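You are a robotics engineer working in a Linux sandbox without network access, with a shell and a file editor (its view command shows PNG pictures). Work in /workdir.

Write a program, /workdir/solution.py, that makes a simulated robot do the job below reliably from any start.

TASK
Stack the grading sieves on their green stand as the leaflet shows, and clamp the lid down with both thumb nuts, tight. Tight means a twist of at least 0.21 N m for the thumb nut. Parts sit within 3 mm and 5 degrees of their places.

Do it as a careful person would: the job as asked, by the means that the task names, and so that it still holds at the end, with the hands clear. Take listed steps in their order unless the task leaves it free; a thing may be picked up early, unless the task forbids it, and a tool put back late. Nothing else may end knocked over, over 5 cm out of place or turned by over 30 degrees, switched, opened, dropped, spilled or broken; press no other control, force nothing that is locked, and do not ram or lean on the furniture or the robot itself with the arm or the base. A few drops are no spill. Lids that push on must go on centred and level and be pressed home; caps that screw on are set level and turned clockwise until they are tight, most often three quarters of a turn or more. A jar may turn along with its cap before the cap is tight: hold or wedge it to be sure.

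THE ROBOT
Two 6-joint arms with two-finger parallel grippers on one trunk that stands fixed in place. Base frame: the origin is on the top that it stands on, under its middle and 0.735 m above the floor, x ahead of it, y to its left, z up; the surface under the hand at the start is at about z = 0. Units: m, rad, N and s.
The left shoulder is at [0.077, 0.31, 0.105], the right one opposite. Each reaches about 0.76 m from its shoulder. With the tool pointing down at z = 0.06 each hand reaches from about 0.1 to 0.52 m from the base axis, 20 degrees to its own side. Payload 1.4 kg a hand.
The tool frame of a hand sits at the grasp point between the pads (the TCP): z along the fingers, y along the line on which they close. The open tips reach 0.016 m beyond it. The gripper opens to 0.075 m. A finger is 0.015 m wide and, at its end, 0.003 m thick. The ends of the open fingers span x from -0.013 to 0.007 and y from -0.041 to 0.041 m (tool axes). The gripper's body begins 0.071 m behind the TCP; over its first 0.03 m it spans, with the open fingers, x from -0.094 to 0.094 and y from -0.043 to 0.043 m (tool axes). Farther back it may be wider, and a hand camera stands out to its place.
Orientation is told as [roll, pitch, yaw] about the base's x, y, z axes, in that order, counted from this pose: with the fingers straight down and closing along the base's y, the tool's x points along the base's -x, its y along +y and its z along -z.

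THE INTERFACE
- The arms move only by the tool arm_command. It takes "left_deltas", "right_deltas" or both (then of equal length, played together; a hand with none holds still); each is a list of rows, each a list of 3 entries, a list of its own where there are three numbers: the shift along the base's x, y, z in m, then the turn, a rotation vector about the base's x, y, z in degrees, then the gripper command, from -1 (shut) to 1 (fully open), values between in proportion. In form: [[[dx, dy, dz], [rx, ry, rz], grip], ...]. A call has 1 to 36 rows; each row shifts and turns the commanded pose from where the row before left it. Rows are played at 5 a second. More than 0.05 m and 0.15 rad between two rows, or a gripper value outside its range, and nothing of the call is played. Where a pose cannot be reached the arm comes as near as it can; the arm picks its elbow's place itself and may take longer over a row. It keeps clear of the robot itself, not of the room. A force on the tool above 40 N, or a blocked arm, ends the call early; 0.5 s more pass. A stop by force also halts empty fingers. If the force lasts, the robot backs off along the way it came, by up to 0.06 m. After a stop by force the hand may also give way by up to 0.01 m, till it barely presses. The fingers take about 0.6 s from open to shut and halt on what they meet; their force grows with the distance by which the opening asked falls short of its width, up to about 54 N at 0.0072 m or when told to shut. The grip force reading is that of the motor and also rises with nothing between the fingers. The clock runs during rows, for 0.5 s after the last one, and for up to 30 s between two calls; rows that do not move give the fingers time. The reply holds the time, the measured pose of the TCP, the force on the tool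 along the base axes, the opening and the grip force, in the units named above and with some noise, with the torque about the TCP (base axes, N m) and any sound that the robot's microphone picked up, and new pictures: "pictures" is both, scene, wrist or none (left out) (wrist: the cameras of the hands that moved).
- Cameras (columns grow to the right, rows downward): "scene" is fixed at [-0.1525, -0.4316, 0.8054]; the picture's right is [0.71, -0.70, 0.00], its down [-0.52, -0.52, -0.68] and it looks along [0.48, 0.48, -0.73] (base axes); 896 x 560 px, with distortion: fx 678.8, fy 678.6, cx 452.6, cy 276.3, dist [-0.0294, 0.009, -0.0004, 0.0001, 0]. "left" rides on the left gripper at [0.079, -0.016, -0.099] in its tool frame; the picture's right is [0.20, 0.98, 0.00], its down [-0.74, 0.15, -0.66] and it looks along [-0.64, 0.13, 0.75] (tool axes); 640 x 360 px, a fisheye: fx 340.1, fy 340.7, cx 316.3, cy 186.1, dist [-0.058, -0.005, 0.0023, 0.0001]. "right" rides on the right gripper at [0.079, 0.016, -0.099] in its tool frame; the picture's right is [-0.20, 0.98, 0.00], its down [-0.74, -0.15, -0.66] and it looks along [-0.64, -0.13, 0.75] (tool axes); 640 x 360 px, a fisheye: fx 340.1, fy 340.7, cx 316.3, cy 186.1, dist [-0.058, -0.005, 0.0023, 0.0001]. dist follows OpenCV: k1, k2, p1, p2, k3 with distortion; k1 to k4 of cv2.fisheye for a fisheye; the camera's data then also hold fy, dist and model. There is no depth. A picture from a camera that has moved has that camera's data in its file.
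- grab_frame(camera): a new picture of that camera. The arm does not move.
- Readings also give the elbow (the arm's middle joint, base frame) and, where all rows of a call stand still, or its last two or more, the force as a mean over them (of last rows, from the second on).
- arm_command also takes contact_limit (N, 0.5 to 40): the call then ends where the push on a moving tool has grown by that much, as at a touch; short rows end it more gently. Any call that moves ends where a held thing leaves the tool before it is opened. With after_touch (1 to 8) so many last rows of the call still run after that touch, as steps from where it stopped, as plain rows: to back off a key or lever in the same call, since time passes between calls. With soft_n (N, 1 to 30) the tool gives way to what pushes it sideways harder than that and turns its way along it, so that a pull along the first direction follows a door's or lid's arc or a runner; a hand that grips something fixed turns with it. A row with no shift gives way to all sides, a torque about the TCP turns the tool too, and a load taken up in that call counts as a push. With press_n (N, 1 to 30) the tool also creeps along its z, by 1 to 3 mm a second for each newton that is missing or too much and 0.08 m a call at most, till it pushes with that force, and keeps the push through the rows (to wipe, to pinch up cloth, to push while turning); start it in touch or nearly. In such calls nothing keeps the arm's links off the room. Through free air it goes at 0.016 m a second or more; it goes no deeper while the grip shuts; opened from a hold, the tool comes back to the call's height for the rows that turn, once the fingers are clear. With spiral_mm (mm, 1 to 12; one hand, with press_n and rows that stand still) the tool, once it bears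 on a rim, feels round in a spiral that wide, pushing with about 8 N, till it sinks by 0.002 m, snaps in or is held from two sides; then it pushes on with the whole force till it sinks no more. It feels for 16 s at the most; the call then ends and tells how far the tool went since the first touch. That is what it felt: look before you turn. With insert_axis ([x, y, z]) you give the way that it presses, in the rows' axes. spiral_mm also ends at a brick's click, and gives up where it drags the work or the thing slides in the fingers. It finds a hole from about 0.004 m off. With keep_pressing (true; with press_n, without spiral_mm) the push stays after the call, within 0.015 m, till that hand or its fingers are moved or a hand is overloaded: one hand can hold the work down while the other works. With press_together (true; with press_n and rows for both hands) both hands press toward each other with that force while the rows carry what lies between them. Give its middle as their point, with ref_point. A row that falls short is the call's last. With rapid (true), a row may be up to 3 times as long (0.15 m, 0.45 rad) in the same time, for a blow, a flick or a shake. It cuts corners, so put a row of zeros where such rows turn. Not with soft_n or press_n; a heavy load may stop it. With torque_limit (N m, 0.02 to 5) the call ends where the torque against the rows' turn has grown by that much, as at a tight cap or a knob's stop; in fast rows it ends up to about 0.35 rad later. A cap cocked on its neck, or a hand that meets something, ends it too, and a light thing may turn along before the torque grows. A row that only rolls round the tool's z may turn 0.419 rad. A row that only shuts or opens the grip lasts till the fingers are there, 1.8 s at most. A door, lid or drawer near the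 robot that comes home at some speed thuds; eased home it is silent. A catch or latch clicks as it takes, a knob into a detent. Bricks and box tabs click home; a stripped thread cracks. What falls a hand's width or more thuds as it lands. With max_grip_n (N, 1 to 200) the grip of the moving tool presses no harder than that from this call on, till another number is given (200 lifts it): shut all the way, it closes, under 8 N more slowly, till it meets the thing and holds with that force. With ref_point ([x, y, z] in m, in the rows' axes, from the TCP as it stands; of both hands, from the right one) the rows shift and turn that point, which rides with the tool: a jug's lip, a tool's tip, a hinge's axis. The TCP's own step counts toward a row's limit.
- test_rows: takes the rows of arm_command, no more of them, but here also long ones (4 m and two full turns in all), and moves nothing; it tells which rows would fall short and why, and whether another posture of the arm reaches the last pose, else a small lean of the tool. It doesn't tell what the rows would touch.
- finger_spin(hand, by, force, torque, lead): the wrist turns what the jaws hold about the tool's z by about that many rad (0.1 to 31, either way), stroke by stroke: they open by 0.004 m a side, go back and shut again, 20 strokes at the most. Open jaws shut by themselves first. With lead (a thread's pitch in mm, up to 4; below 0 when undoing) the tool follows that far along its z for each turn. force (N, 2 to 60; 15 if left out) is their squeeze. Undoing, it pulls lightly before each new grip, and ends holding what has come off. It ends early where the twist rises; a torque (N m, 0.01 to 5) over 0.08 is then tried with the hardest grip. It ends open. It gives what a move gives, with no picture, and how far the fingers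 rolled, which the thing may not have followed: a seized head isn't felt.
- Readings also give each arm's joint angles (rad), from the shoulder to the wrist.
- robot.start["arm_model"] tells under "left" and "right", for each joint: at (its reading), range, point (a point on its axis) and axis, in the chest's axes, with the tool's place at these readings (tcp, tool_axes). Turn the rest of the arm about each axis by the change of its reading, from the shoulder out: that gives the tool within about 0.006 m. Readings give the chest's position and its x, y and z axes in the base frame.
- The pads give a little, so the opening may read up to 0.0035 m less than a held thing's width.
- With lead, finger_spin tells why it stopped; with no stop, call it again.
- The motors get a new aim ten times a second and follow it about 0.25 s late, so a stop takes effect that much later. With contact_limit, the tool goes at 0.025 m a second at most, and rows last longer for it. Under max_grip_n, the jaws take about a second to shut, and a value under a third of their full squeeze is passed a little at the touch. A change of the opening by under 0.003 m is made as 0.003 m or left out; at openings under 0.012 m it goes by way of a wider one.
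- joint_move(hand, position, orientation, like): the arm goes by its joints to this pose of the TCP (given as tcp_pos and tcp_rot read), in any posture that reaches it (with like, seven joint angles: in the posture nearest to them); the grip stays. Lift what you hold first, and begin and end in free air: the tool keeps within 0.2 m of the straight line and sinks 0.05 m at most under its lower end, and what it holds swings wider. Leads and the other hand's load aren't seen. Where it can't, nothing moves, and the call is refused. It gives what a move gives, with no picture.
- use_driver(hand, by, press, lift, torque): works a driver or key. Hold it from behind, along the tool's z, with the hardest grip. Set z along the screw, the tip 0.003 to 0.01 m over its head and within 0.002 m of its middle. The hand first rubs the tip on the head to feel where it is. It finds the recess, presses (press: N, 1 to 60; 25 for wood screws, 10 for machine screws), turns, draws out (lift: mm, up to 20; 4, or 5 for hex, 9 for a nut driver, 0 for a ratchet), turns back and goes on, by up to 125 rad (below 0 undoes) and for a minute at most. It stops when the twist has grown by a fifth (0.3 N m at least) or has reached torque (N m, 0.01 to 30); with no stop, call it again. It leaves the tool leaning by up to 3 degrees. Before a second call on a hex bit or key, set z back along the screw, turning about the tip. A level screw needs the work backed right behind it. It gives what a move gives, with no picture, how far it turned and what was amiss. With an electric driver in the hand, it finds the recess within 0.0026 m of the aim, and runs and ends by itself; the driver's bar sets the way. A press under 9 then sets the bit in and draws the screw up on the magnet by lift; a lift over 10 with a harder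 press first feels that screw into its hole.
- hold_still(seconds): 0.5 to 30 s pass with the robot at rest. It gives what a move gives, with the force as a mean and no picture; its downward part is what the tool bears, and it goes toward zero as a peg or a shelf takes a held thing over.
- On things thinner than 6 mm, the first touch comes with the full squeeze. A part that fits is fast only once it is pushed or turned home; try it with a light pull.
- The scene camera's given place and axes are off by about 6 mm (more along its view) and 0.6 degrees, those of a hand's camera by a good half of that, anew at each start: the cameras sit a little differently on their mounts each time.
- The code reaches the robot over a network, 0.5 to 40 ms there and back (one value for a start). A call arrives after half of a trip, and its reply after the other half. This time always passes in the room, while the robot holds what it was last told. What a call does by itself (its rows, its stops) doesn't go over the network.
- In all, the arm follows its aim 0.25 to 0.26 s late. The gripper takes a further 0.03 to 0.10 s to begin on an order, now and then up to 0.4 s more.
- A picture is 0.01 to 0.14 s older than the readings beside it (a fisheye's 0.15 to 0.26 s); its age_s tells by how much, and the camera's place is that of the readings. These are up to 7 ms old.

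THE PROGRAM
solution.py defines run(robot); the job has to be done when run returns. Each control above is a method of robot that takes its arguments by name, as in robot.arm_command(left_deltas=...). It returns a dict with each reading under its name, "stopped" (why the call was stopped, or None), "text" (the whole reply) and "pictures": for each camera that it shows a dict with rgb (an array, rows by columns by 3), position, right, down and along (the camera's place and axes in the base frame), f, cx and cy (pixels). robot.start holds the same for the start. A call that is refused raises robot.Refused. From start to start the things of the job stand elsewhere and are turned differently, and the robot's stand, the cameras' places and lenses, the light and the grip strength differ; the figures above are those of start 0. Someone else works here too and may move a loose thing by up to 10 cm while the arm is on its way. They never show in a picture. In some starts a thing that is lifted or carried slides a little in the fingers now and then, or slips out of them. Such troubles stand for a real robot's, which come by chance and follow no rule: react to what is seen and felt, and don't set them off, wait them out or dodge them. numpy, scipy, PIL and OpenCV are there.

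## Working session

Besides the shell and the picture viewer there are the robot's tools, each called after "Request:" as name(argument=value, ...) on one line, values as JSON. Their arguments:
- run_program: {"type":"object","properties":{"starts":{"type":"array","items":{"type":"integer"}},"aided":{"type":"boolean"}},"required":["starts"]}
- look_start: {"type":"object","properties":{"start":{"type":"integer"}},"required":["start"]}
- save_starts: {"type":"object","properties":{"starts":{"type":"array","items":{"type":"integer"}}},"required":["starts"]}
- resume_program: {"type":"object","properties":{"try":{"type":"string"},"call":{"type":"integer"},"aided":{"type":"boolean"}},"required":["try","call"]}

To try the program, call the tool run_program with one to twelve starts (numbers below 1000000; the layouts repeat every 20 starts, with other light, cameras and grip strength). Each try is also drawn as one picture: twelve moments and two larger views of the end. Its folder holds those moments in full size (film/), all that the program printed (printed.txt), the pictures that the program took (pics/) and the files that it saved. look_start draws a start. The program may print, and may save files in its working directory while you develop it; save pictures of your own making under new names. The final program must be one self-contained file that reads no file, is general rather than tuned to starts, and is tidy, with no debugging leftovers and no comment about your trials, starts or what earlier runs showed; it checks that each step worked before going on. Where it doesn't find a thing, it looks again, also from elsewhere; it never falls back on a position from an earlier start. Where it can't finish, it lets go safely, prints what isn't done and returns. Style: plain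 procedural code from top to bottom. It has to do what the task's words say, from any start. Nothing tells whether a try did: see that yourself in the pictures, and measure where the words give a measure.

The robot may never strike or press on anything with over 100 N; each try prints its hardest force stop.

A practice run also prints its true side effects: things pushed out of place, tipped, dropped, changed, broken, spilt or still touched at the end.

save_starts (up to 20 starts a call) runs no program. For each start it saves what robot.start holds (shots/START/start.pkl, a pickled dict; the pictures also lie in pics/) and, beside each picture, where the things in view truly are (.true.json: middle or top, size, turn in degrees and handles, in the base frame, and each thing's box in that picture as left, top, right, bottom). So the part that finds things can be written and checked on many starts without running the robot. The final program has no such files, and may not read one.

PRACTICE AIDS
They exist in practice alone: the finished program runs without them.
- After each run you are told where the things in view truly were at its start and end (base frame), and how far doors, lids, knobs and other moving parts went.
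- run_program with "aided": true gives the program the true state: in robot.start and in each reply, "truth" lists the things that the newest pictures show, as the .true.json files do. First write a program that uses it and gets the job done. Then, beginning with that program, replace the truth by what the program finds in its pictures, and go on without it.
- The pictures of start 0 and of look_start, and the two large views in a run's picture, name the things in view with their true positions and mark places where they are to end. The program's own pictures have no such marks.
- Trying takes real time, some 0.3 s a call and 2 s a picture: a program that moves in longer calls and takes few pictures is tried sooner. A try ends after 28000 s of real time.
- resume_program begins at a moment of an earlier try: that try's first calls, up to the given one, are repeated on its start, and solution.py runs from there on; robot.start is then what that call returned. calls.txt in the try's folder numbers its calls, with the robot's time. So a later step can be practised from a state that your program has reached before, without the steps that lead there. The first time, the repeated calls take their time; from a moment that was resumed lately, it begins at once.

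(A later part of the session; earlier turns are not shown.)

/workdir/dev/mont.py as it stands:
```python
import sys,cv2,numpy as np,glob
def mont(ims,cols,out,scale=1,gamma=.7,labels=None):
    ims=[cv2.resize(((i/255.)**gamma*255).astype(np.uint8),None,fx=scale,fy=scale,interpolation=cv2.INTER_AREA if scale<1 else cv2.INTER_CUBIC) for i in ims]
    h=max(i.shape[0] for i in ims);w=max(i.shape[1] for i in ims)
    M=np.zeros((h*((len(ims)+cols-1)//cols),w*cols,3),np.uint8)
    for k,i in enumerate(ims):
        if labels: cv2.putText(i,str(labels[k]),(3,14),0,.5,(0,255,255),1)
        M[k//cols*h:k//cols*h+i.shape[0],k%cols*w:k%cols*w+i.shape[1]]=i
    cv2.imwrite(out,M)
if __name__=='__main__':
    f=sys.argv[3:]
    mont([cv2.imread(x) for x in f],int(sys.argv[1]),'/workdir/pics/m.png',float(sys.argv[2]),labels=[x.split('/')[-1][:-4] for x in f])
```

```bash
cd /workdir; cat runs/020_start3/trace.txt | cut -c1-260
```

```text
   sieve pan 0.68 112 [234.8  25.5   9. ]<yaw 0 tilt 0>
   sieve medium 0.78 150 [ 244.7 -104.4    9. ]<yaw 0 tilt 0>
   sieve coarse 0.70 141 [235.6 366.2   9. ]<yaw 0 tilt 0>
   sieve fine 0.63 135 [385.8 522.    9. ]<yaw 0 tilt 0>
   lid lid 0.77 183 [363.4 -58.3   9. ]<yaw 89 tilt 0>
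   nut (0.5, 93) 0.86 30 [431.  373.2  24.4]<yaw -108 tilt 93>
   nut (0.5, 2) 0.90 29 [243.5 483.5   9.6]<yaw 0 tilt 2>
>> find c4 t9.8 pan
>> find c4 t9.8 fine
>> find c4 t9.8 medium
>> find c4 t9.8 coarse
>> find c4 t9.8 lid
>> stack c4 t9.8 pan
>> find c4 t9.8 pan
   plan pan {rating: 0.98, hand: right, grip: [-48.6   6.4  36.8]<yaw 80 tilt 150>, axes: <yaw 90 tilt 150>}
>> pick c4 t9.8 pan
   look0 c6 r ok d [15.2 -1.4 -5.5] [-3.9 -5.2  4. ] sd [0.4 0.4 0.5] board:81/0.93 plate:86/0.90 seat:22/0.91 rods:28/0.93 pan:81/0.94 | pan [235.9  27.6   8.4] tilt 0.9
   look1 c9 r ok d [ 0.8  0.1 -1.3] [0.1 0.  0. ] sd [0.3 0.5 0.6] board:68/0.76 plate:55/0.80 seat:16/0.88 rods:15/1.00 pan:105/0.92 | pan [235.9  27.7   8.9] tilt 0.3
   look2 c19 r ok d [ 0.2  0.1 -0.1] [-0.1 -0.  -0. ] sd [0.3 0.4 0.7] board:75/0.88 rods:25/0.88 pan:88/0.88 | pan [234.7  24.5  61.1] tilt 1.2
   look3 c22 r ok d [-1.3 -0.9 -6.1] [-0.8 -0.   0. ] sd [0.2 0.3 0.4] board:70/0.80 plate:47/0.62 seat:27/0.96 rods:28/0.89 pan:88/0.82 | pan [238.8 192.1  49.5] tilt 1.5
   look4 c24 r ok d [-4.4  1.   2.8] [0.1 0.2 0.2] sd [0.2 0.2 0.3] board:63/0.79 plate:39/0.90 seat:20/0.90 rods:41/0.95 pan:83/0.90 | pan [337.5 193.9  57.6] tilt 1.6
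>> insert c24 t43.5 right
   look5 c28 r ok d [ 0.2 -0.1  0.2] [-0.   0.1 -0.1] sd [0.2 0.2 0.2] board:59/0.80 plate:41/0.61 seat:20/0.85 rods:35/0.89 pan:83/0.89 | pan [345.9 196.8  47.4] tilt 0.1
     lower c36 p [296.6 193.1  63. ] lag [-4.6 -3.8 -7.5] [-1.6  1.   0.3] F [-0.3, 0.0, 0.6] T [-0.1, 0.05, 0.02] open 0.0034 50.3
        h/miss/sag 16.1/0.9/12.1 12.3/0.6/12.7 9.3/0.4/13.1 7.3/0.6/12.1 4.2/0.9/12.2 0.8/0.5/12.6 0.7/0.6/9.8 0.0/1.0/7.5
   look6 c38 r ok d [ 0.3 -0.3  0.4] [ 0.   0.1 -0. ] sd [0.2 0.2 0.2] board:50/0.82 plate:50/0.54 seat:20/0.85 rods:28/0.93 pan:88/0.91 | pan [346.1 196.9  27.4] tilt 0.6
   look7 c41 r ok d [ 1.3 -0.2  0.4] [ 0.1 -0.  -0.1] sd [0.2 0.2 0.2] board:73/0.84 plate:40/0.82 seat:8/0.62 rods:43/0.86 pan:98/0.87 | pan [346.1 196.5  26.9] tilt 0.5
>> stack c41 t61.1 fine
>> find c41 t61.1 fine
   plan fine {rating: 1.09, hand: left, grip: [ 36.1 -33.2  36.8]<yaw 50 tilt 150>, axes: <yaw -90 tilt 150>}
>> pick c41 t61.1 fine
   look8 c46 l ok d [5.1 2.4 3.6] [-0.5 -3.4  2.1] sd [2.4 3.4 1.1] board:18/0.83 fine:108/0.83 | fine [387.2 522.1   9. ] tilt 0.3
   look9 c49 l ok d [ 0.2  0.2 -0.3] [-0.  -0.   0.1] sd [1.1 1.5 0.8] board:20/0.95 fine:142/0.91 | fine [387.2 522.3   9.2] tilt 0.2
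   look10 c57 l ok d [ 0.  -0.3 -0.2] [-0.1 -0.1 -0.1] sd [1.2 1.6 0.9] board:20/1.00 fine:114/0.95 | fine [384.8 521.7  63. ] tilt 1.6
   look11 c59 l ok d [-1.7  2.  -3.7] [ 1.3 -3.   0.5] sd [0.3 0.3 0.4] board:46/0.98 plate:21/0.67 seat:16/0.81 rods:37/0.92 tips:19/1.00 pan:76/0.87 fine:115/0.83 | fine [236.6 204.2  92.4] tilt 3.2
   look12 c61 l ok d [-1.  -0.2  0.8] [-0.1  0.3 -0.2] sd [0.2 0.2 0.3] board:50/0.94 plate:31/0.84 seat:2/0.00 rods:30/0.97 tips:22/0.95 pan:67/0.90 fine:115/0.89 | fine [340.6 199.4  90.2] tilt 1.4
>> insert c61 t102.6 left
   look13 c65 l ok d [-0.1  1.3 -0.3] [0.  0.  0.1] sd [0.2 0.1 0.2] board:50/0.96 plate:35/0.86 seat:5/0.20 rods:32/0.94 tips:10/1.00 pan:61/0.84 fine:114/0.87 | fine [344.9 198.4  78.2] tilt 0.6
     lower c77 p [297.7 200.   97.7] lag [-2.4  2.1  4.3] [0.1 0.8 0.2] F [0.6, 1.0, 4.6] T [0.1, 0.04, -0.02] open 0.0031 50.2
        h/miss/sag 17.7/0.7/1.5 14.5/0.4/1.5 12.4/0.6/0.8 9.0/0.6/1.4 7.9/0.7/2.7 7.9/0.9/2.7 8.0/0.4/2.7 6.6/0.4/1.2 3.9/1.2/1.1 0.3/0.4/1.5 0.1/0.3/-1.4 0.1/0.5/-4.3
   look14 c78 l ok d [-0.9 -0.5  0.5] [ 0.  0. -0.] sd [0.2 0.1 0.2] board:51/0.94 plate:39/0.62 seat:9/0.56 rods:34/0.91 pan:64/0.59 fine:115/0.89 | fine [345.8 196.3  61.8] tilt 0.4
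   look15 c81 l ok d [ 0.1 -0.4 -0.2] [ 0.1 -0.  -0. ] sd [0.2 0.2 0.3] board:67/0.91 plate:28/0.71 rods:31/0.90 tips:24/0.92 pan:40/0.47 fine:140/0.89 | fine [346.1 196.8  61. ] tilt 0.6
>> stack c81 t122.9 medium
>> find c81 t122.9 medium
   plan medium {rating: 1.11, hand: left, grip: [-45.3  18.8  36.8]<yaw -110 tilt 150>, axes: <yaw -50 tilt 150>}
>> pick c81 t122.9 medium
   look16 c83 l ok d [-1.4  1.8 -5.9] [ 0.8 -0.  -0.3] sd [0.8 1.2 0.7] board:40/0.93 medium:131/0.89 | medium [ 245.7 -103.1    9.2] tilt 0.6
   look17 c86 l ok d [-1.3 -0.2 -0.1] [-0.  -0.1 -0. ] sd [0.6 1.  0.6] board:35/0.91 medium:141/0.96 | medium [ 245.7 -103.5    9.6] tilt 0.7
   look18 c95 l ok d [ 0.5 -0.2 -0.3] [ 0. -0.  0.] sd [0.6 1.  0.7] board:29/0.97 medium:114/0.94 | medium [244.1 -99.   58.6] tilt 2.4
   look19 c98 l ok d [-2.3 -1.  -0.8] [ 0.   0.2 -0.8] sd [0.4 0.4 0.6] board:73/1.00 plate:66/0.88 seat:16/0.75 rods:47/0.85 tips:25/1.00 pan:23/0.91 fine:25/0.28 medium:114/0.94 | medium [237.  196.4 126.3] tilt 0.5
   look20 c100 l ok d [-0.   0.   0.5] [-0.1  0.1 -0.1] sd [0.2 0.1 0.3] board:81/0.96 plate:31/0.87 rods:55/0.82 tips:24/1.00 pan:4/0.25 fine:88/0.89 medium:114/0.94 | medium [341.  199.4 122.9] tilt 1.6
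>> insert c100 t151.4 left
   look21 c104 l ok d [ 0.7  1.4 -0.1] [-0.   0.1  0.1] sd [0.2 0.1 0.2] board:82/0.98 plate:31/0.84 rods:54/0.85 tips:24/0.96 pan:3/0.00 fine:86/0.84 medium:114/0.94 | medium [346.  197.5 114.2] tilt 0.2
     lower c117 p [307.1 167.2 130.9] lag [-2.5  2.6  2.5] [-0.   0.2 -0.1] F [-2.1, 1.4, 0.7] T [0.08, 0.1, 0.01] open 0.0031 50.1
        h/miss/sag 19.1/1.6/2.7 15.4/0.3/3.3 12.6/0.2/3.1 10.2/0.7/3.3 10.1/0.6/2.8 10.1/0.6/2.6 9.0/0.6/3.3 8.7/0.4/3.5 6.8/0.3/2.4 3.6/0.2/2.5 1.3/0.6/1.8 -0.3/0.3/0.5 -0.0/1.2/-2.5
   look22 c118 l ok d [-0.3 -0.7  0.3] [ 0. -0. -0.] sd [0.2 0.1 0.2] board:81/0.99 plate:34/0.85 rods:53/0.77 tips:24/0.71 pan:3/0.33 fine:97/0.71 medium:114/0.98 | medium [346.8 195.6  95.4] tilt 0.9
   look23 c122 l ok d [-0.1 -0.3  0.1] [ 0.1 -0.  -0. ] sd [0.2 0.1 0.3] board:80/0.96 plate:21/0.81 rods:59/0.95 tips:48/0.85 pan:4/0.50 fine:42/0.40 medium:133/0.86 | medium [345.3 195.8  94.4] tilt 0.3
>> stack c122 t173.6 coarse
>> find c122 t173.6 coarse
   plan coarse {rating: 1.13, hand: left, grip: [ 14.7 -46.8  36.8]<yaw 20 tilt 150>, axes: <yaw -40 tilt 150>}
>> pick c122 t173.6 coarse
   look24 c124 l ok d [-0.8  0.9  1.9] [-0.1 -0.3 -0.4] sd [0.2 0.2 0.1] board:77/0.84 plate:46/0.72 seat:20/0.85 rods:49/0.98 pan:36/0.72 fine:60/0.88 medium:106/0.79 coarse:129/0.14 | coarse [238.1 372.2   9.4] tilt 0.8
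   sieve coarse 0.73 141 [333.8 356.3   9. ]<yaw 0 tilt 0>
Trying again: the coarse is not where it was.
>> recover c124 t179.6
>> stack c126 t182.2 coarse
>> find c126 t182.2 coarse
   plan coarse {rating: 1.13, hand: left, grip: [-38.9 -29.8  36.8]<yaw -50 tilt 150>, axes: <yaw -40 tilt 150>}
>> pick c126 t182.2 coarse
   look25 c129 l ok d [0.4 1.4 0.5] [-0.3 -0.2 -0.1] sd [0.3 0.3 0.2] board:93/0.97 plate:71/0.83 seat:20/0.75 rods:36/0.94 pan:35/0.83 fine:49/0.73 medium:70/0.71 coarse:111/0.94 | coarse [333.8 356.4   9.4] tilt 0.3
   look26 c132 l ok d [0.2 0.2 0.2] [-0. -0.  0.] sd [0.3 0.3 0.2] board:83/0.94 plate:68/0.81 seat:17/0.71 rods:24/0.96 pan:33/0.94 fine:38/0.63 medium:17/0.71 coarse:142/0.93 | coarse [333.7 356.5   9.4] tilt 0.2
   look27 c139 l ok d [-0.1 -0.1 -0.2] [-0.1  0.  -0.1] sd [0.3 0.3 0.2] board:71/0.99 plate:57/0.75 seat:17/0.88 rods:7/1.00 pan:27/1.00 fine:39/0.97 medium:74/0.86 coarse:115/0.96 | coarse [330.1 356.   63.9] tilt 0.8
   look28 c141 l ok d [-0.5 -0.9 -0.6] [ 0.1 -0.   0.2] sd [0.5 0.4 0.5] board:74/0.99 plate:57/0.91 seat:20/0.80 rods:40/0.70 tips:24/1.00 pan:29/0.90 fine:13/0.54 coarse:115/0.99 | coarse [240.  196.1 160.4] tilt 0.8
   look29 c143 l ok d [-0.  -0.5  1.1] [ 0.2  0.1 -0. ] sd [0.2 0.1 0.3] board:75/0.95 plate:20/0.65 rods:66/0.88 tips:31/0.94 pan:3/1.00 fine:9/0.11 medium:93/0.78 coarse:115/0.97 | coarse [339.7 198.6 158.9] tilt 1.6
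>> insert c143 t209.2 left
   look30 c146 l ok d [0.  0.1 0. ] [-0.  0.  0.] sd [0.2 0.1 0.2] board:68/0.96 plate:21/0.62 rods:66/0.91 tips:29/0.90 pan:3/0.33 fine:8/0.50 medium:86/0.90 coarse:115/0.97 | coarse [344.7 196.5 147.7] tilt 0.4
     lower c156 p [312.2 161.1 166.7] lag [-2.9  1.9  2.1] [0.  0.8 0.3] F [0.3, 0.3, 3.3] T [0.11, 0.17, 0.03] open 0.0031 49.6
        h/miss/sag 16.1/1.5/3.3 13.2/0.7/3.3 10.0/0.7/3.4 10.0/0.7/3.1 9.3/0.4/3.7 5.8/0.8/4.3 4.0/0.6/3.0 1.4/0.7/3.0 0.4/0.5/1.0 0.6/0.5/-2.1
   look31 c157 l ok d [-0.3  0.2  0.2] [0.1 0.  0.2] sd [0.2 0.1 0.2] board:67/0.96 plate:25/0.76 rods:67/0.87 tips:24/0.75 pan:4/0.50 fine:17/0.71 medium:94/0.71 coarse:115/0.97 | coarse [345.8 196.8 129.8] tilt 0.6
   look32 c160 l ok d [ 0.4 -0.  -0. ] [-0. -0.  0.] sd [0.2 0.1 0.4] board:67/0.94 plate:12/0.67 rods:57/0.95 tips:36/0.97 fine:4/0.25 medium:44/0.41 coarse:136/0.89 | coarse [345.9 196.8 129. ] tilt 0.3
>> stack c160 t226.8 lid
>> find c160 t226.8 lid
   plan lid {rating: 1.09, hand: left, grip: [-0.   1.7 34.4]<yaw -90 tilt 150>, axes: <yaw -0 tilt 150>}
>> pick c160 t226.8 lid
   look33 c162 l ok d [-0.5 -0.8  1.9] [-0.1 -0.4 -0.2] sd [0.4 0.4 0.2] board:58/0.98 plate:40/1.00 seat:11/0.64 rods:38/0.97 tips:4/0.50 pan:19/0.89 fine:27/0.81 medium:23/0.87 coarse:33/0.64 lid:147/0.98 | lid [364.9 -57.2   8.7] tilt 0.1
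   look34 c165 l ok d [-0.8 -0.6  0. ] [ 0.  -0.1 -0.1] sd [0.4 0.3 0.2] board:57/0.96 plate:40/0.97 seat:10/0.60 rods:28/1.00 pan:17/0.88 fine:24/0.62 medium:20/0.90 coarse:13/0.92 lid:198/0.99 | lid [364.8 -57.4   8.8] tilt 0.2
   look35 c170 l ok d [ 0.3  0.4 -0.4] [0. 0. 0.] sd [0.4 0.3 0.2] board:28/0.96 plate:41/0.98 seat:12/0.75 rods:39/0.95 tips:3/1.00 pan:20/0.85 fine:27/0.85 medium:26/0.92 coarse:32/0.62 lid:191/0.98 | lid [361.8 -51.9  60.8] tilt 1.8
   look36 c173 l ok d [-0.5 -1.4  1.5] [-0.   0.2 -0.2] sd [0.4 0.3 0.4] board:76/0.97 plate:25/0.88 rods:34/0.91 tips:34/0.79 pan:11/0.27 fine:27/0.70 medium:19/0.68 coarse:13/0.92 lid:192/0.94 | lid [269.9 200.1 192.9] tilt 2.6
   look37 c175 l ok d [-0.3 -0.3  0.7] [0. 0. 0.] sd [0.2 0.1 0.4] board:64/0.92 plate:2/0.00 rods:36/0.94 tips:37/1.00 medium:2/0.00 coarse:37/0.76 lid:191/0.97 | lid [337.7 199.5 189.9] tilt 1.3
>> insert c175 t253.4 left
   look38 c179 l ok d [ 0.2  0.9 -0.2] [0.1 0.1 0.1] sd [0.2 0.1 0.5] board:37/0.95 rods:26/1.00 tips:48/1.00 coarse:23/0.74 lid:193/0.97 | lid [346.4 197.2 194.3] tilt 0.4
     lower c193 p [344.4 196.  198.5] lag [-2.7  2.6 -0.3] [0.1 0.4 0.1] F [0.6, -0.7, 2.7] T [0.02, 0.2, 0.0] open 0.0248 50.1
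        h/miss/sag 30.5/1.7/5.6 26.7/0.9/6.5 22.9/0.4/7.3 22.5/0.9/6.5 21.5/0.3/6.6 18.7/1.1/6.4 15.8/0.4/6.3 12.3/0.1/6.8 9.7/0.2/6.4 7.0/0.1/6.1 4.1/1.2/6.0 1.4/0.4/5.7 0.8/0.6/3.4 0.9/0.9/0.3
   look39 c194 l ok d [-0.5 -0.1  0.5] [-0.1  0.  -0.2] sd [0.2 0.1 0.2] board:60/0.93 plate:5/0.20 rods:44/0.98 tips:30/0.87 medium:4/0.50 coarse:54/0.81 lid:193/0.94 | lid [346.  196.8 164.4] tilt 1.1
   look40 c197 l ok d [-0.  -0.4 -1.6] [ 0.2 -0.1 -0.1] sd [0.2 0.2 0.3] board:34/0.91 rods:19/1.00 tips:28/0.93 coarse:30/0.87 lid:190/0.92 | lid [345.2 196.3 160.8] tilt 0.9
Trying again: the lid sits askew.
>> recover c197 t275.3
>> stack c198 t276.5 lid
>> find c198 t276.5 lid
   plan lid {rating: 1.04, hand: left, grip: [ 0.3  1.7 34.4]<yaw -100 tilt 150>, axes: <yaw -10 tilt 150>}
>> pick c198 t276.5 lid
   look41 c200 l ok d [-0.7 -0.8  0.5] [-0.2 -0.4  0.1] sd [0.3 0.2 0.3] board:54/0.89 rods:9/0.89 tips:28/0.79 coarse:30/0.97 lid:188/0.93 | lid [345.6 196.2 160.3] tilt 0.7
   look42 c202 l ok d [-0.1  0.4 -0.6] [-0.  -0.2  0. ] sd [0.2 0.2 0.3] board:66/0.88 plate:1/0.00 rods:33/0.97 tips:28/0.86 medium:1/0.00 coarse:49/0.59 lid:197/0.93 | lid [345.3 196.1 160.6] tilt 0.4
   look43 c211 l ok d [0.6 0.9 0.7] [-0.   0.1  0.1] sd [0.3 0.2 0.5] board:72/0.93 rods:17/1.00 tips:48/0.90 coarse:18/0.50 lid:192/0.95 | lid [341.  201.3 216.8] tilt 2.0
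   look44 c213 l ok d [0.2 0.4 0.5] [0.  0.1 0. ] sd [0.3 0.2 0.4] board:75/1.00 plate:25/0.76 rods:28/0.86 tips:34/0.91 pan:12/0.33 fine:29/0.79 medium:15/0.20 coarse:5/0.40 lid:192/0.95 | lid [269.4 199.4 193.5] tilt 1.9
   look45 c216 l ok d [ 0.1 -0.8  0.7] [-0.   0.2 -0.1] sd [0.2 0.1 0.4] board:69/0.96 plate:2/0.00 rods:35/0.91 tips:47/0.85 medium:2/0.00 coarse:32/0.72 lid:192/0.94 | lid [339.2 198.7 192. ] tilt 1.8
>> insert c216 t298.0 left
   look46 c220 l ok d [0.2 0.9 0. ] [-0.  -0.   0.1] sd [0.2 0.1 0.4] board:67/0.93 rods:29/1.00 tips:48/0.81 coarse:26/0.73 lid:191/0.96 | lid [345.8 197.8 192.8] tilt 0.2
     lower c235 p [344.9 195.2 198.4] lag [-2.9  2.1  0.1] [0.5 1.1 0.1] F [0.8, -0.5, 0.2] T [0.0, 0.21, -0.02] open 0.0248 50.1
        h/miss/sag 29.9/1.4/5.4 25.6/0.2/6.8 23.6/0.4/5.8 21.3/0.5/6.1 21.3/0.5/6.1 21.8/0.5/5.6 20.3/0.9/4.1 18.7/0.6/2.8 15.6/0.2/3.0 11.6/0.3/4.0 7.3/0.3/5.3 5.3/0.3/4.3 1.9/0.1/4.8 0.8/0.3/3.0 0.9/0.3/-0.1
   look47 c236 l ok d [0.  0.1 0.6] [-0.   0.1 -0.1] sd [0.1 0.1 0.2] board:66/0.94 plate:4/0.75 rods:45/1.00 tips:26/0.85 medium:3/0.33 coarse:53/0.91 lid:192/0.93 | lid [345.4 195.8 164.6] tilt 0.6
   look48 c239 l ok d [-0.4 -0.9  0.2] [-0.1 -0.1 -0.1] sd [0.3 0.2 0.4] board:58/0.95 rods:20/1.00 tips:25/0.72 coarse:21/0.29 lid:190/0.94 | lid [345.7 195.8 162.5] tilt 0.7
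>> start_nut c239 t320.9 first nut
>> find c239 t320.9 first nut
>> study_nut c239 t320.9 first nut
>> look_at c239 t320.9
   look49 c241 l ok d [ 1.5 -1.4  1. ] [-0.2 -0.4 -0.3] sd [0.2 0.3 0.2] board:51/0.96 plate:30/0.93 seat:13/0.85 rods:29/1.00 pan:22/0.77 fine:32/0.72 medium:23/0.65 coarse:16/0.94 lid:3/0.67
   nut (0.56, 3) 0.94 72 [429.1 365.    9.2]<yaw -0 tilt 3>
   plan first nut {rating: 0.95, hand: left, grip: [-3.3 -0.6 21.8]<yaw 10 tilt 146>, axes: <yaw 14 tilt 146>, rod: -1, last: -86.30}
>> pick c241 t327.4 first nut
   look50 c244 l ok d [-0.7  0.6  0.8] [-0.1  0.1  0.3] sd [0.9 1.4 0.6] board:44/1.00 first nut:74/0.99 | first nut [429.6 364.1   9. ] tilt 2.2
   look51 c247 l ok d [-0.7  0.1  0.6] [ 0.  -0.3 -0.1] sd [0.7 1.2 0.5] board:48/0.98 plate:11/1.00 first nut:79/0.95 | first nut [429.8 364.2   9. ] tilt 1.8
   look52 c252 l ok d [ 0.3 -0.3 -0.3] [ 0.   0.  -0.1] sd [0.7 1.2 0.6] board:52/1.00 first nut:55/0.98 | first nut [427.6 364.6  64.9] tilt 0.9
   look53 c254 l ok d [-0.2 -1.6  0.6] [-0.1  0.   0.2] sd [0.3 0.1 0.2] board:35/0.97 rods:9/0.89 tips:25/0.80 fine:5/0.40 medium:16/0.56 coarse:35/0.91 lid:218/0.92 first nut:55/0.96 | first nut [347.7 125.7 216.1] tilt 0.5
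>> insert c254 t348.4 left
   look54 c257 l ok d [ 0.   0.5 -0.2] [0.  0.1 0. ] sd [0.2 0.1 0.2] board:34/0.97 plate:2/0.50 rods:12/1.00 tips:26/0.88 fine:10/0.00 medium:27/0.63 coarse:47/0.94 lid:215/0.94 first nut:54/0.96 | first nut [345.9 126.6 204.2] tilt 0.8
     lower c265 p [342.3 125.6 208.8] lag [1.6 1.8 4.3] [ 0.4 -0.8 -0.4] F [1.5, -0.6, 4.7] T [0.17, 0.18, -0.02] open 0.0285 50.3
        h/miss/sag 14.4/0.4/2.1 11.6/0.8/2.1 8.3/0.1/2.4 5.9/0.5/1.8 2.6/0.6/2.2 0.6/0.8/1.2 0.4/1.2/-1.5 0.3/1.1/-4.3
   look55 c266 l ok d [ 0.3 -0.3 -0. ] [0.1 0.  0. ] sd [0.2 0.1 0.2] board:31/0.97 plate:7/0.86 rods:17/1.00 tips:23/0.74 fine:15/0.07 medium:45/0.78 coarse:49/0.92 lid:200/0.90 first nut:54/0.96 | first nut [346.1 126.5 187.4] tilt 0.4
   look56 c269 l ok d [-1.6 -0.2  0. ] [0.6 0.  0.2] sd [0.1 0.3 0.2] board:55/0.98 tips:6/0.83 lid:106/0.86 first nut:78/0.73 | first nut [346.3 126.5 187.1] tilt 0.0
>> run_down c269 t366.5 -1
   look57 c272 l ok d [ 0.9 -0.  -0.1] [-0.2  0.1  0.1] sd [0.3 0.2 0.2] board:35/0.91 plate:8/0.88 rods:14/1.00 tips:18/0.72 pan:3/0.00 fine:20/0.20 medium:47/0.81 coarse:46/0.91 lid:178/0.92 first nut:78/0.91 | first nut [345.5 126.2 187.2] tilt 0.0
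   look58 c274 l ok d [-0.9 -0.8 -0.4] [-0.1  0.  -0.1] sd [0.2 0.1 0.1] board:59/0.97 rods:33/0.91 tips:22/0.73 medium:14/0.50 coarse:39/0.92 lid:204/0.91 first nut:79/0.87 | first nut [346.2 126.6 187.1] tilt 0.0
   look59 c276 l ok d [-0.7  0.4  0.1] [0.3 0.1 0.2] sd [0.2 0.1 0.1] board:56/0.95 rods:16/0.94 tips:7/1.00 lid:131/0.94 first nut:78/0.95 | first nut [345.6 126.5 187.2] tilt 0.0
   look60 c278 l ok d [ 0.3 -0.  -0. ] [-0.   0.1 -0. ] sd [0.1 0.3 0.2] board:58/0.91 tips:5/0.60 lid:105/0.85 first nut:79/0.71 | first nut [346.3 126.6 187.1] tilt 0.0
   sweep [[-0.8, -1.0, -1.1], [-0.3, 0.3, 1.1], [-0.2, -1.0, 0.6], [-0.1, -0.0, 0.5]] [-0.02, 0.02, 0.0, 0.05]
   look61 c284 l ok d [-0.1 -0.2 -0.3] [0.  0.1 0.1] sd [0.2 0.2 0.2] board:34/0.88 plate:9/0.89 rods:16/0.94 tips:18/0.50 pan:5/0.20 fine:22/0.27 medium:52/0.85 coarse:46/0.91 lid:175/0.94 first nut:79/0.82 | first nut [345.7 126.1 185.5] tilt 0.0
   run first nut 4 185.53 lag [0.6 0.6 1. ]
   look62 c289 l ok d [ 0.3 -0.2 -0.1] [ 0. -0.  0.] sd [0.2 0.2 0.2] board:35/0.89 plate:9/0.89 rods:16/0.94 tips:16/0.56 pan:6/0.33 fine:22/0.23 medium:52/0.85 coarse:46/0.91 lid:167/0.92 first nut:78/0.87 | first nut [345.4 125.9 184.1] tilt 0.0
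   run first nut 4 184.06 lag [0.3 1.2 2.4]
   look63 c294 l ok d [-0.2  0.3  0. ] [ 0. -0.  0.] sd [0.2 0.2 0.2] board:34/0.94 plate:9/0.89 rods:16/0.94 tips:14/0.50 pan:6/0.33 fine:22/0.23 medium:52/0.85 coarse:46/0.91 lid:166/0.93 first nut:78/0.85 | first nut [345.6 126.  182.4] tilt 0.0
   run first nut 4 182.37 lag [1.6 1.9 2.5]
   look64 c299 l ok d [ 0.  -0.1 -0. ] [-0. -0.  0.] sd [0.2 0.2 0.2] board:35/0.94 plate:11/0.91 rods:17/0.76 tips:16/0.56 pan:8/0.50 fine:26/0.35 medium:60/0.87 coarse:47/0.89 lid:159/0.94 first nut:80/0.90 | first nut [345.8 126.3 180.8] tilt 0.0
   run first nut 4 180.77 lag [-0.7  1.3  1.9]
   look65 c302 l ok d [-0.   0.2 -0. ] [-0. -0.  0.] sd [0.2 0.2 0.2] board:33/0.94 plate:10/1.00 rods:16/0.88 tips:16/0.50 pan:7/0.29 fine:25/0.28 medium:56/0.86 coarse:47/0.89 lid:160/0.93 first nut:78/0.88 | first nut [345.8 126.3 180. ] tilt 0.0
   run first nut 2 179.97 lag [1.  2.3 1.5]
>> start_nut c302 t477.1 second nut
>> find c302 t477.1 second nut
>> study_nut c302 t477.1 second nut
>> look_at c302 t477.1
   look66 c305 l ok d [ 0.6 -1.7 -2.1] [-0.2 -0.1 -0. ] sd [0.5 1.5 0.6] board:60/1.00
   nut (0.51, 1) 0.96 73 [244.4 483.3   9.6]<yaw -0 tilt 1>
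   plan second nut {rating: 1.03, hand: left, grip: [-1.7 -2.9 21.8]<yaw 60 tilt 146>, axes: <yaw 33 tilt 146>, rod: 1, last: -61.67}
>> pick c305 t487.4 second nut
   look67 c307 l ok d [-0.3  0.2  0.3] [-0.3 -0.1  0.1] sd [0.6 1.1 0.4] board:60/0.98 second nut:74/1.00 | second nut [244.5 483.4   9.7] tilt 1.0
   look68 c310 l ok d [0.2 0.1 0.1] [-0.2 -0.1 -0.1] sd [0.4 0.9 0.3] board:59/1.00 second nut:80/0.96 | second nut [244.3 483.8   9.8] tilt 0.8
   look69 c315 l ok d [ 0.5 -0.  -0.2] [-0.   0.  -0.1] sd [0.4 0.9 0.4] board:55/0.98 second nut:59/0.97 | second nut [243.8 483.5  64.3] tilt 1.7
   look70 c317 l ok d [-0.4  1.   1.2] [-0.1 -0.   0.1] sd [0.3 0.2 0.3] board:60/0.97 rods:5/1.00 tips:12/0.67 lid:89/0.96 second nut:59/0.90 | second nut [345.1 268.1 215.8] tilt 0.5
>> insert c317 t506.6 left
   look71 c320 l ok d [-0.2 -0.2  0.2] [ 0.  -0.  -0.1] sd [0.2 0.1 0.2] board:60/0.97 rods:9/0.89 tips:12/0.75 lid:101/0.94 second nut:59/0.97 | second nut [346.2 266.6 204.6] tilt 0.4
     lower c328 p [343.  264.6 209.6] lag [0.8 2.  4.6] [ 0.6 -0.1 -0.3] F [1.4, -1.0, 4.6] T [0.27, 0.39, 0.03] open 0.0288 50.4
        h/miss/sag 15.8/0.3/0.8 12.1/0.1/1.5 8.8/0.4/1.8 6.9/0.8/0.7 3.4/0.8/1.3 0.6/0.8/1.1 0.5/0.8/-1.8 0.4/0.8/-4.6
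   look72 c329 l ok d [-0.3 -0.4 -0.1] [ 0.  -0.1 -0.1] sd [0.2 0.1 0.1] board:57/0.96 rods:16/0.75 tips:7/0.71 lid:113/0.97 second nut:59/0.92 | second nut [346.  266.5 187.4] tilt 0.2
   look73 c332 l ok d [-0.   1.6  0.6] [-0.1  0.3  0.1] sd [0.2 0.3 0.3] board:52/0.98 plate:5/0.60 rods:14/1.00 tips:8/1.00 pan:5/0.60 fine:19/0.26 medium:45/0.67 coarse:42/0.83 lid:143/0.96 second nut:79/0.95 | second nut [346.4 266.5 187.1] tilt 0.0
>> run_down c332 t524.9 1
   look74 c335 l ok d [ 0.2  0.1 -0. ] [ 0.  -0.1 -0.1] sd [0.2 0.2 0.2] board:55/0.98 rods:3/0.67 tips:5/1.00 lid:94/0.94 second nut:80/0.90 | second nut [345.9 266.  187.2] tilt 0.0
   look75 c337 l ok d [-0.3  0.1  0.6] [ 0.  -0.1 -0. ] sd [0.2 0.1 0.2] board:50/0.98 rods:15/1.00 tips:7/0.71 coarse:4/0.75 lid:146/0.97 second nut:79/0.95 | second nut [345.8 266.6 186.9] tilt 0.0
   look76 c339 l ok d [ 0.2  0.1 -0.1] [-0.2  0.1 -0.1] sd [0.3 0.1 0.2] board:57/0.98 rods:15/1.00 tips:7/1.00 fine:5/0.00 medium:14/0.50 coarse:35/0.86 lid:190/0.95 second nut:77/0.92 | second nut [346.4 266.5 186.5] tilt 0.0
   look77 c341 l ok d [0.3 0.  0.2] [ 0.1 -0.  -0. ] sd [0.2 0.3 0.2] board:54/0.98 plate:6/0.83 rods:14/0.86 tips:6/0.83 pan:6/0.33 fine:22/0.27 medium:49/0.65 coarse:46/0.76 lid:135/0.92 second nut:78/0.92 | second nut [346.4 267.  187.2] tilt 0.0
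   sweep [[-0.0, -0.0, -0.5], [-0.8, 0.0, -0.1], [-1.4, 0.2, 0.4], [-0.9, -0.2, 0.5]] [-0.02, 0.03, 0.02, 0.01]
   look78 c347 l ok d [-0.4  0.1  0. ] [-0.1 -0.1 -0. ] sd [0.2 0.2 0.2] board:54/0.98 rods:3/0.67 tips:4/1.00 lid:95/0.98 second nut:78/0.92 | second nut [345.9 266.1 185.6] tilt 0.0
   run second nut 4 185.65 lag [0.7 0.3 0.9]
   look79 c352 l ok d [-0.1 -0.1  0.1] [0.  0.  0.1] sd [0.2 0.2 0.2] board:54/0.98 rods:3/0.33 tips:2/0.50 lid:92/0.96 second nut:80/0.95 | second nut [345.9 265.9 184.1] tilt 0.0
   run second nut 4 184.11 lag [0.5 1.1 1.5]
   look80 c357 l ok d [ 0.1 -0.1  0. ] [0. 0. 0.] sd [0.2 0.2 0.1] board:53/1.00 rods:2/1.00 lid:91/0.95 second nut:78/0.92 | second nut [345.8 265.8 182.5] tilt 0.0
   run second nut 4 182.48 lag [1.2 0.2 1.8]
   look81 c362 l ok d [0.1 0.1 0.1] [ 0. -0. -0.] sd [0.2 0.2 0.1] board:54/0.98 rods:2/1.00 lid:88/0.98 second nut:78/0.90 | second nut [345.9 266.  180.7] tilt 0.0
   run second nut 4 180.71 lag [-0.8  1.   0.8]
   look82 c366 l ok d [-0.1 -0.1  0.1] [-0. -0. -0.] sd [0.1 0.2 0.1] board:55/1.00 rods:2/1.00 lid:86/0.99 second nut:76/0.99 | second nut [346.1 266.2 180.1] tilt 0.0
   run second nut 2 180.13 lag [-0.6  0.   0.6]
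   look83 c368 l ok d [-0.  -0.  -0.2] [-0.  0.  0.] sd [0.1 0.2 0.1] board:55/0.98 rods:2/1.00 lid:86/0.98 second nut:79/0.91 | second nut [346.1 266.1 180.1] tilt 0.0
   run second nut 1 180.12 lag [ 0.   0.5 -0.5]
>> tighten c368 t640.9 1
   tighten second nut [0.   0.   0.13 0.53 0.4 ] 0.03
>> tighten c375 t650.7 -1
   look84 c378 l ok d [ 0.1 -1.   0.7] [ 0.  -0.2 -0.1] sd [0.3 0.2 0.2] board:35/1.00 rods:6/1.00 fine:5/0.00 medium:18/0.67 coarse:37/0.86 lid:170/0.98 first nut:78/0.92 | first nut [345.9 126.4 180. ] tilt 0.0
   tighten first nut [0.   0.   0.17 0.23 0.24 0.35 0.38] 0.03
>> tighten c387 t667.8 1
   look85 c389 l ok d [ 0.  -0.6 -0.4] [-0.   0.  -0.1] sd [0.3 0.4 0.4] board:57/0.96 rods:4/0.75 lid:52/0.88 second nut:78/0.91 | second nut [345.8 266.5 179.7] tilt 0.0
   tighten second nut [0.   0.   0.31 0.29 0.11 0.34 0.54 0.52] 0.03
The grader is stacked and both nuts are tight.
! calls 400 looks 86 real 1081 s
```

```bash
cd /workdir; head -12 runs/020_start1/trace.txt | cut -c1-200; echo ...; grep -n "start_nut" runs/020_start1/trace.txt | head -1; awk '/start_nut/{f=1} f' runs/020_start1/trace.txt | cut -c1-260 | head -50
```

```text
   sieve pan 0.72 111 [222.8 -17.    9. ]<yaw 0 tilt 0>
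   sieve coarse 0.69 144 [218.2 323.7   9. ]<yaw 0 tilt 0>
   sieve medium 0.60 151 [ 214.2 -211.3    9. ]<yaw 0 tilt 0>
   sieve fine 0.17 145 [321.  142.   26.2]<yaw 0 tilt 0>
   sieve fine 0.24 126 [659.9 630.1   0. ]<yaw 0 tilt 0>
   lid lid 0.77 169 [382.8 -50.    9. ]<yaw 102 tilt 0>
   nut (0.53, 4) 0.87 31 [224.9 177.3   8.6]<yaw -0 tilt 4>
   nut (0.42, 88) 0.63 25 [441.4 325.9  14.2]<yaw -35 tilt 88>
>> find c4 t10.2 pan
>> find c4 t10.2 fine
   sieve fine 0.62 141 [235.7 482.6   9. ]<yaw 0 tilt 0>
>> find c4 t10.2 medium
...
90:>> start_nut c177 t245.6 first nut
>> start_nut c177 t245.6 first nut
>> find c177 t245.6 first nut
>> study_nut c177 t245.6 first nut
>> look_at c177 t245.6
   look40 c179 l ok d [ 0.   1.7 -0.3] [-0.1 -0.3 -0.1] sd [0.3 0.2 0.2] board:106/0.96 plate:91/0.79 seat:20/0.90 rods:53/0.94 tips:18/1.00 pan:32/0.91 fine:46/0.96 medium:44/0.98 coarse:43/0.86 lid:79/0.94
   nut (0.55, 2) 0.84 71 [224.5 179.4   9.7]<yaw 0 tilt 2>
   plan first nut {rating: 0.97, hand: left, grip: [-3.2  1.2 21.8]<yaw -20 tilt 146>, axes: <yaw 7 tilt 146>, rod: -1, last: -93.23}
>> pick c179 t250.2 first nut
   look41 c182 l ok d [-0.1 -0.1 -0.4] [ 0.1 -0.   0.1] sd [0.3 0.3 0.1] board:89/0.94 plate:92/0.76 seat:20/0.90 rods:45/0.93 pan:36/0.78 fine:38/1.00 medium:26/1.00 coarse:24/1.00 lid:46/0.96 | first nut [224.5 179.4   9.7] tilt 2.1
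Trying again: the first nut is not where it was.
>> recover c182 t254.6
>> start_nut c182 t254.6 first nut
>> find c182 t254.6 first nut
   nut (0.52, 4) 0.88 31 [224.9 176.9   8.7]<yaw -0 tilt 4>
>> study_nut c182 t254.6 first nut
>> look_at c182 t254.6
   look42 c184 l ok d [-1.   0.  -0.7] [ 0.1 -0.1 -0.2] sd [0.3 0.4 0.2] board:91/0.96 plate:86/0.85 seat:20/0.90 rods:40/0.93 tips:16/0.75 pan:36/0.89 fine:59/0.97 medium:60/1.00 coarse:59/0.83 lid:90/0.90
   nut (0.55, 2) 0.84 70 [224.5 178.1   9.6]<yaw 0 tilt 2>
   plan first nut {rating: 1.02, hand: left, grip: [-3.2  1.2 21.8]<yaw -20 tilt 146>, axes: <yaw 7 tilt 146>, rod: -1, last: -93.23}
>> pick c184 t258.3 first nut
   look43 c186 l ok d [-0.6 -0.8  0.4] [-0.1 -0.1 -0.1] sd [0.2 0.3 0.1] board:87/0.97 plate:92/0.75 seat:20/0.90 rods:45/0.91 pan:36/0.72 fine:41/1.00 medium:26/1.00 coarse:26/1.00 lid:46/1.00 | first nut [224.5 178.1   9.6] tilt 1.9
Trying again: the first nut is not where it was.
>> recover c186 t261.5
>> start_nut c186 t261.5 first nut
>> find c186 t261.5 first nut
   nut (0.53, 4) 0.89 31 [224.9 176.8   8.7]<yaw -0 tilt 4>
>> study_nut c186 t261.5 first nut
>> look_at c186 t261.5
   look44 c188 l ok d [ 0.3  0.4 -0.3] [ 0.1  0.  -0. ] sd [0.2 0.2 0.2] board:105/0.96 plate:91/0.82 seat:20/1.00 rods:56/0.98 tips:18/1.00 pan:33/0.88 fine:44/0.98 medium:43/1.00 coarse:42/0.86 lid:76/0.93
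   nut (0.55, 3) 0.81 59 [224.5 179.3   9.8]<yaw 0 tilt 3>
   plan first nut {rating: 1.07, hand: left, grip: [-2.9  1.7 21.8]<yaw -30 tilt 146>, axes: <yaw 7 tilt 146>, rod: -1, last: -93.23}
>> pick c188 t265.1 first nut
   look45 c190 l ok d [ 0.7  0.4 -0.2] [-0.   0.1  0. ] sd [0.2 0.2 0.1] board:86/0.95 plate:92/0.75 seat:20/0.95 rods:57/0.91 tips:8/0.38 pan:36/0.75 fine:58/0.93 medium:41/0.90 coarse:34/0.82 lid:55/0.91 | first nut [224.5 179.3   9.8] tilt 3.0
Trying again: the first nut is not where it was.
>> recover c190 t268.1
>> start_nut c190 t268.1 first nut
>> find c190 t268.1 first nut
   nut (0.54, 4) 0.87 31 [224.9 176.7   8.7]<yaw -0 tilt 4>
>> study_nut c190 t268.1 first nut
>> look_at c190 t268.1
   look46 c193 l ok d [-0.2  0.1  0.2] [-0. -0.  0.] sd [0.2 0.2 0.2] board:106/0.96 plate:90/0.82 seat:20/0.90 rods:56/0.95 tips:18/0.72 pan:32/0.91 fine:44/0.95 medium:43/1.00 coarse:42/0.86 lid:75/0.93
   nut (0.55, 3) 0.86 70 [224.3 179.3   9.8]<yaw 0 tilt 3>
   plan first nut {rating: 1.13, hand: left, grip: [-3.2  1.2 21.8]<yaw -20 tilt 146>, axes: <yaw 7 tilt 146>, rod: -1, last: -93.23}
>> pick c193 t272.4 first nut
   look47 c195 l ok d [-0.3 -0.2 -0.2] [ 0. -0. -0.] sd [0.2 0.2 0.1] board:88/0.95 plate:92/0.75 seat:20/0.85 rods:44/0.95 pan:36/0.83 fine:39/1.00 medium:26/1.00 coarse:26/1.00 lid:45/0.93 | first nut [224.3 179.3   9.8] tilt 2.6
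Trying again: the first nut is not where it was.
>> recover c195 t275.7
>> start_nut c195 t275.7 first nut
>> find c195 t275.7 first nut
   nut (0.53, 4) 0.86 31 [224.8 177.2   8.6]<yaw -0 tilt 4>
```

```bash
cd /workdir; head -12 runs/020_start4/trace.txt | cut -c1-200; echo ...;  awk '/stack .* coarse/{f=1} f' runs/020_start4/trace.txt | cut -c1-260 | head -70
```

```text
   sieve pan 0.23 114 [323.2 544.    9. ]<yaw 0 tilt 0>
   lid lid 0.51 182 [ 260.8 -211.4    0. ]<yaw -1 tilt 0>
>> find c4 t9.7 pan
   sieve fine 0.50 150 [325.6 562.4   9. ]<yaw 0 tilt 0>
   sieve pan 0.20 115 [187.2 633.6   0. ]<yaw 0 tilt 0>
   lid lid 0.51 181 [ 259.1 -210.6    0. ]<yaw 179 tilt 0>
>> look_at c4 t9.7
   look0 c6 r ok d [ -2.9 -11.   -7.6] [-2.4  2.7 -3.7] sd [0.6 0.5 1.6] board:141/0.84 plate:37/0.78 seat:9/1.00
   sieve medium 0.64 156 [ 253.2 -201.6    9. ]<yaw 0 tilt 0>
   sieve coarse 0.50 124 [228. 354.   9.]<yaw 0 tilt 0>
   sieve pan 0.67 82 [229.4  26.1   9. ]<yaw 0 tilt 0>
   sieve fine 0.14 70 [296.1 175.3  26.2]<yaw 0 tilt 0>
...
>> stack c144 t202.0 coarse
>> find c144 t202.0 coarse
   plan coarse {rating: 1.13, hand: left, grip: [-18.8 -45.3  36.8]<yaw -20 tilt 150>, axes: <yaw -40 tilt 150>}
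>> pick c144 t202.0 coarse
   look29 c146 l ok d [-0.6  1.3  0.9] [ 0.  -0.5  0.2] sd [0.4 0.3 0.2] board:79/0.95 plate:88/0.55 seat:20/0.80 rods:80/0.97 tips:42/0.95 pan:30/1.00 fine:47/0.85 medium:75/0.76 coarse:50/0.32 | coarse [232.1 354.6   9.1] tilt 0.1
Trying again: the coarse is not where it was.
>> recover c146 t207.7
>> stack c147 t209.2 coarse
>> find c147 t209.2 coarse
   sieve coarse 0.21 149 [ 366.8 -547.4    0. ]<yaw 0 tilt 0>
>> look_at c147 t209.2
   look30 c151 r ok d [ 2.2 -6.  -7.1] [-1.6  1.   0.2] sd [0.2 0.2 0.1] board:69/0.97 plate:34/0.74 seat:18/0.94 rods:1/0.00 pan:36/0.86 fine:60/0.80 medium:105/0.89
   sieve coarse 0.77 154 [231.9 367.4   9. ]<yaw 0 tilt 0>
   plan coarse {rating: 1.18, hand: left, grip: [ -2.2 -49.   36.8]<yaw -0 tilt 150>, axes: <yaw -50 tilt 150>}
>> pick c151 t226.4 coarse
   look31 c155 l ok d [-0.3  1.2 -0.8] [-0.   0.3  0.4] sd [0.4 0.3 0.2] board:62/0.92 plate:90/0.77 seat:20/0.95 rods:65/0.94 tips:24/1.00 pan:36/0.86 fine:60/0.95 medium:138/0.78 coarse:52/0.96 | coarse [232.1 368.1   8.7] tilt 0.4
   look32 c162 l ok d [ 0.1 -0.6 -0. ] [ 0.  -0.  -0.1] sd [0.3 0.2 0.1] board:62/0.94 plate:90/0.78 seat:20/0.95 rods:64/0.94 tips:24/1.00 pan:36/0.75 fine:60/0.95 medium:139/0.80 coarse:56/1.00 | coarse [232.  368.    8.5] tilt 0.5
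Trying again: the hand met something on its way to the coarse.
>> recover c168 t254.0
>> stack c169 t254.9 coarse
>> find c169 t254.9 coarse
   sieve coarse 0.20 149 [ 360.8 -547.1    0. ]<yaw 0 tilt 0>
>> look_at c169 t254.9
   look33 c173 r ok d [ 0.1 -0.3  0.2] [0.1 0.1 0.1] sd [0.2 0.2 0.1] board:74/0.95 plate:45/0.64 seat:20/0.90 rods:40/0.93 tips:19/0.89 pan:36/0.81 fine:60/0.83 medium:112/0.83
   sieve coarse 0.76 154 [231.8 367.1   9. ]<yaw 0 tilt 0>
   plan coarse {rating: 1.23, hand: left, grip: [-26.4 -41.4  36.8]<yaw -30 tilt 150>, axes: <yaw -50 tilt 150>}
>> pick c173 t268.8 coarse
   look34 c177 l ok d [-0.1  2.5 -0.4] [-0.3  0.4  0. ] sd [0.4 0.2 0.3] board:109/0.95 plate:87/0.69 seat:20/0.80 rods:67/0.88 tips:45/0.93 pan:36/0.97 fine:60/0.90 medium:117/0.78 coarse:19/1.00 | coarse [231.9 367.9   9. ] tilt 0.1
   look35 c184 l ok d [-0.1 -0.2 -0.7] [-0.   0.1 -0.1] sd [0.4 0.2 0.2] board:112/0.96 plate:88/0.67 seat:20/0.85 rods:60/0.88 tips:24/0.92 pan:36/1.00 fine:53/0.96 medium:86/0.73 coarse:43/0.93 | coarse [232.  367.8   8.7] tilt 0.6
Trying again: the hand met something on its way to the coarse.
>> recover c190 t298.1
>> stack c191 t299.0 coarse
>> find c191 t299.0 coarse
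   sieve coarse 0.20 149 [ 360.6 -547.1    0. ]<yaw 0 tilt 0>
>> look_at c191 t299.0
   look36 c195 r ok d [ 0.2 -0.  -0.5] [-0.  -0.1  0. ] sd [0.2 0.2 0.2] board:73/0.95 plate:41/0.66 seat:20/0.95 rods:16/0.81 pan:36/0.75 fine:60/0.83 medium:143/0.80
   sieve coarse 0.74 152 [231.8 367.1   9. ]<yaw 0 tilt 0>
   plan coarse {rating: 1.33, hand: left, grip: [-10.6  47.9  36.8]<yaw 10 tilt 150>, axes: <yaw -50 tilt 150>}
>> pick c195 t314.7 coarse
   look37 c199 l ok d [-1.3  1.2 -0.5] [-0.2  0.1  0.3] sd [0.6 0.5 0.2] board:65/0.98 plate:23/0.48 seat:5/0.60 rods:40/0.95 tips:24/1.00 pan:12/0.92 fine:40/0.90 medium:91/0.84 | coarse [231.8 367.1   9. ] tilt 0.0
Trying again: the coarse is not where it was.
>> recover c199 t329.2
>> stack c200 t330.6 coarse
>> find c200 t330.6 coarse
   sieve coarse 0.21 149 [ 358.7 -546.8    0. ]<yaw 0 tilt 0>
>> look_at c200 t330.6
   look38 c204 r ok d [-0.3 -0.2 -0.2] [0.  0.1 0.2] sd [0.2 0.2 0.1] board:70/0.96 plate:24/0.96 seat:3/1.00 rods:23/0.57 pan:10/0.80 fine:44/0.89 medium:99/0.91
   sieve coarse 0.79 155 [231.9 367.5   9. ]<yaw 0 tilt 0>
   plan coarse {rating: 1.21, hand: left, grip: [-10.8 -47.8  37.1]<yaw -10 tilt 160>, axes: <yaw -40 tilt 160>}
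>> pick c204 t345.8 coarse
   look39 c208 l ok d [-0.   1.   1.1] [ 0.1 -0.  -0. ] sd [0.3 0.3 0.2] board:86/0.93 plate:89/0.87 seat:20/0.80 rods:58/0.83 tips:24/1.00 pan:36/0.89 fine:60/0.82 medium:134/0.85 coarse:29/1.00 | coarse [232.1 368.5   9.1] tilt 0.3
   look40 c215 l ok d [ 0.2 -0.2 -0.3] [-0.   0.  -0.1] sd [0.3 0.3 0.2] board:71/0.96 plate:84/0.79 seat:20/0.85 rods:42/0.67 tips:24/1.00 pan:36/0.83 fine:51/0.88 medium:90/0.87 coarse:49/0.98 | coarse [231.7 368.6   9. ] tilt 0.5
Trying again: the hand met something on its way to the coarse.
>> recover c221 t374.3
>> stack c222 t375.2 coarse
>> find c222 t375.2 coarse
   sieve coarse 0.22 149 [ 358.2 -546.9    0. ]<yaw 0 tilt 0>
>> look_at c222 t375.2
   look41 c227 r ok d [0.3 0.2 0. ] [-0.  -0.1 -0.1] sd [0.2 0.2 0.1] board:74/0.97 plate:43/0.70 seat:20/0.90 rods:36/0.86 tips:13/0.92 pan:36/0.75 fine:60/0.83 medium:123/0.84
   sieve coarse 0.76 154 [231.7 367.2   9. ]<yaw 0 tilt 0>
   plan coarse {rating: 1.21, hand: left, grip: [ 22.6 -43.5  36.8]<yaw 30 tilt 150>, axes: <yaw -60 tilt 150>}
>> pick c227 t391.2 coarse
   look42 c231 l ok d [ 0.5 -0.5  1.3] [ 0.3 -0.  -0.1] sd [0.5 0.2 0.3] board:73/0.97 plate:11/0.91 rods:31/1.00 tips:24/0.62 fine:9/0.22 medium:76/0.87 coarse:23/1.00 | coarse [232.2 368.1   9. ] tilt 0.1
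   look43 c238 l ok d [ 0.3 -0.5 -0.6] [ 0.1 -0.  -0.1] sd [0.3 0.1 0.1] board:76/0.96 plate:24/0.67 rods:40/0.90 tips:24/0.88 pan:7/0.43 fine:32/0.78 medium:89/0.88 coarse:49/0.98 | coarse [232.2 368.2   8.8] tilt 0.4
Trying again: the hand met something on its way to the coarse.
>> recover c244 t417.6
>> stack c245 t418.5 coarse
>> find c245 t418.5 coarse
   sieve coarse 0.21 149 [ 358.6 -546.7    0. ]<yaw 0 tilt 0>
>> look_at c245 t418.5
```

```bash
cd /workdir; python3 dev/mont.py 2 0.8 runs/020_start1/look041.jpg runs/020_start1/look040.jpg runs/020_start4/look031.jpg runs/020_start4/look032.jpg
```

```text
(no output)
```

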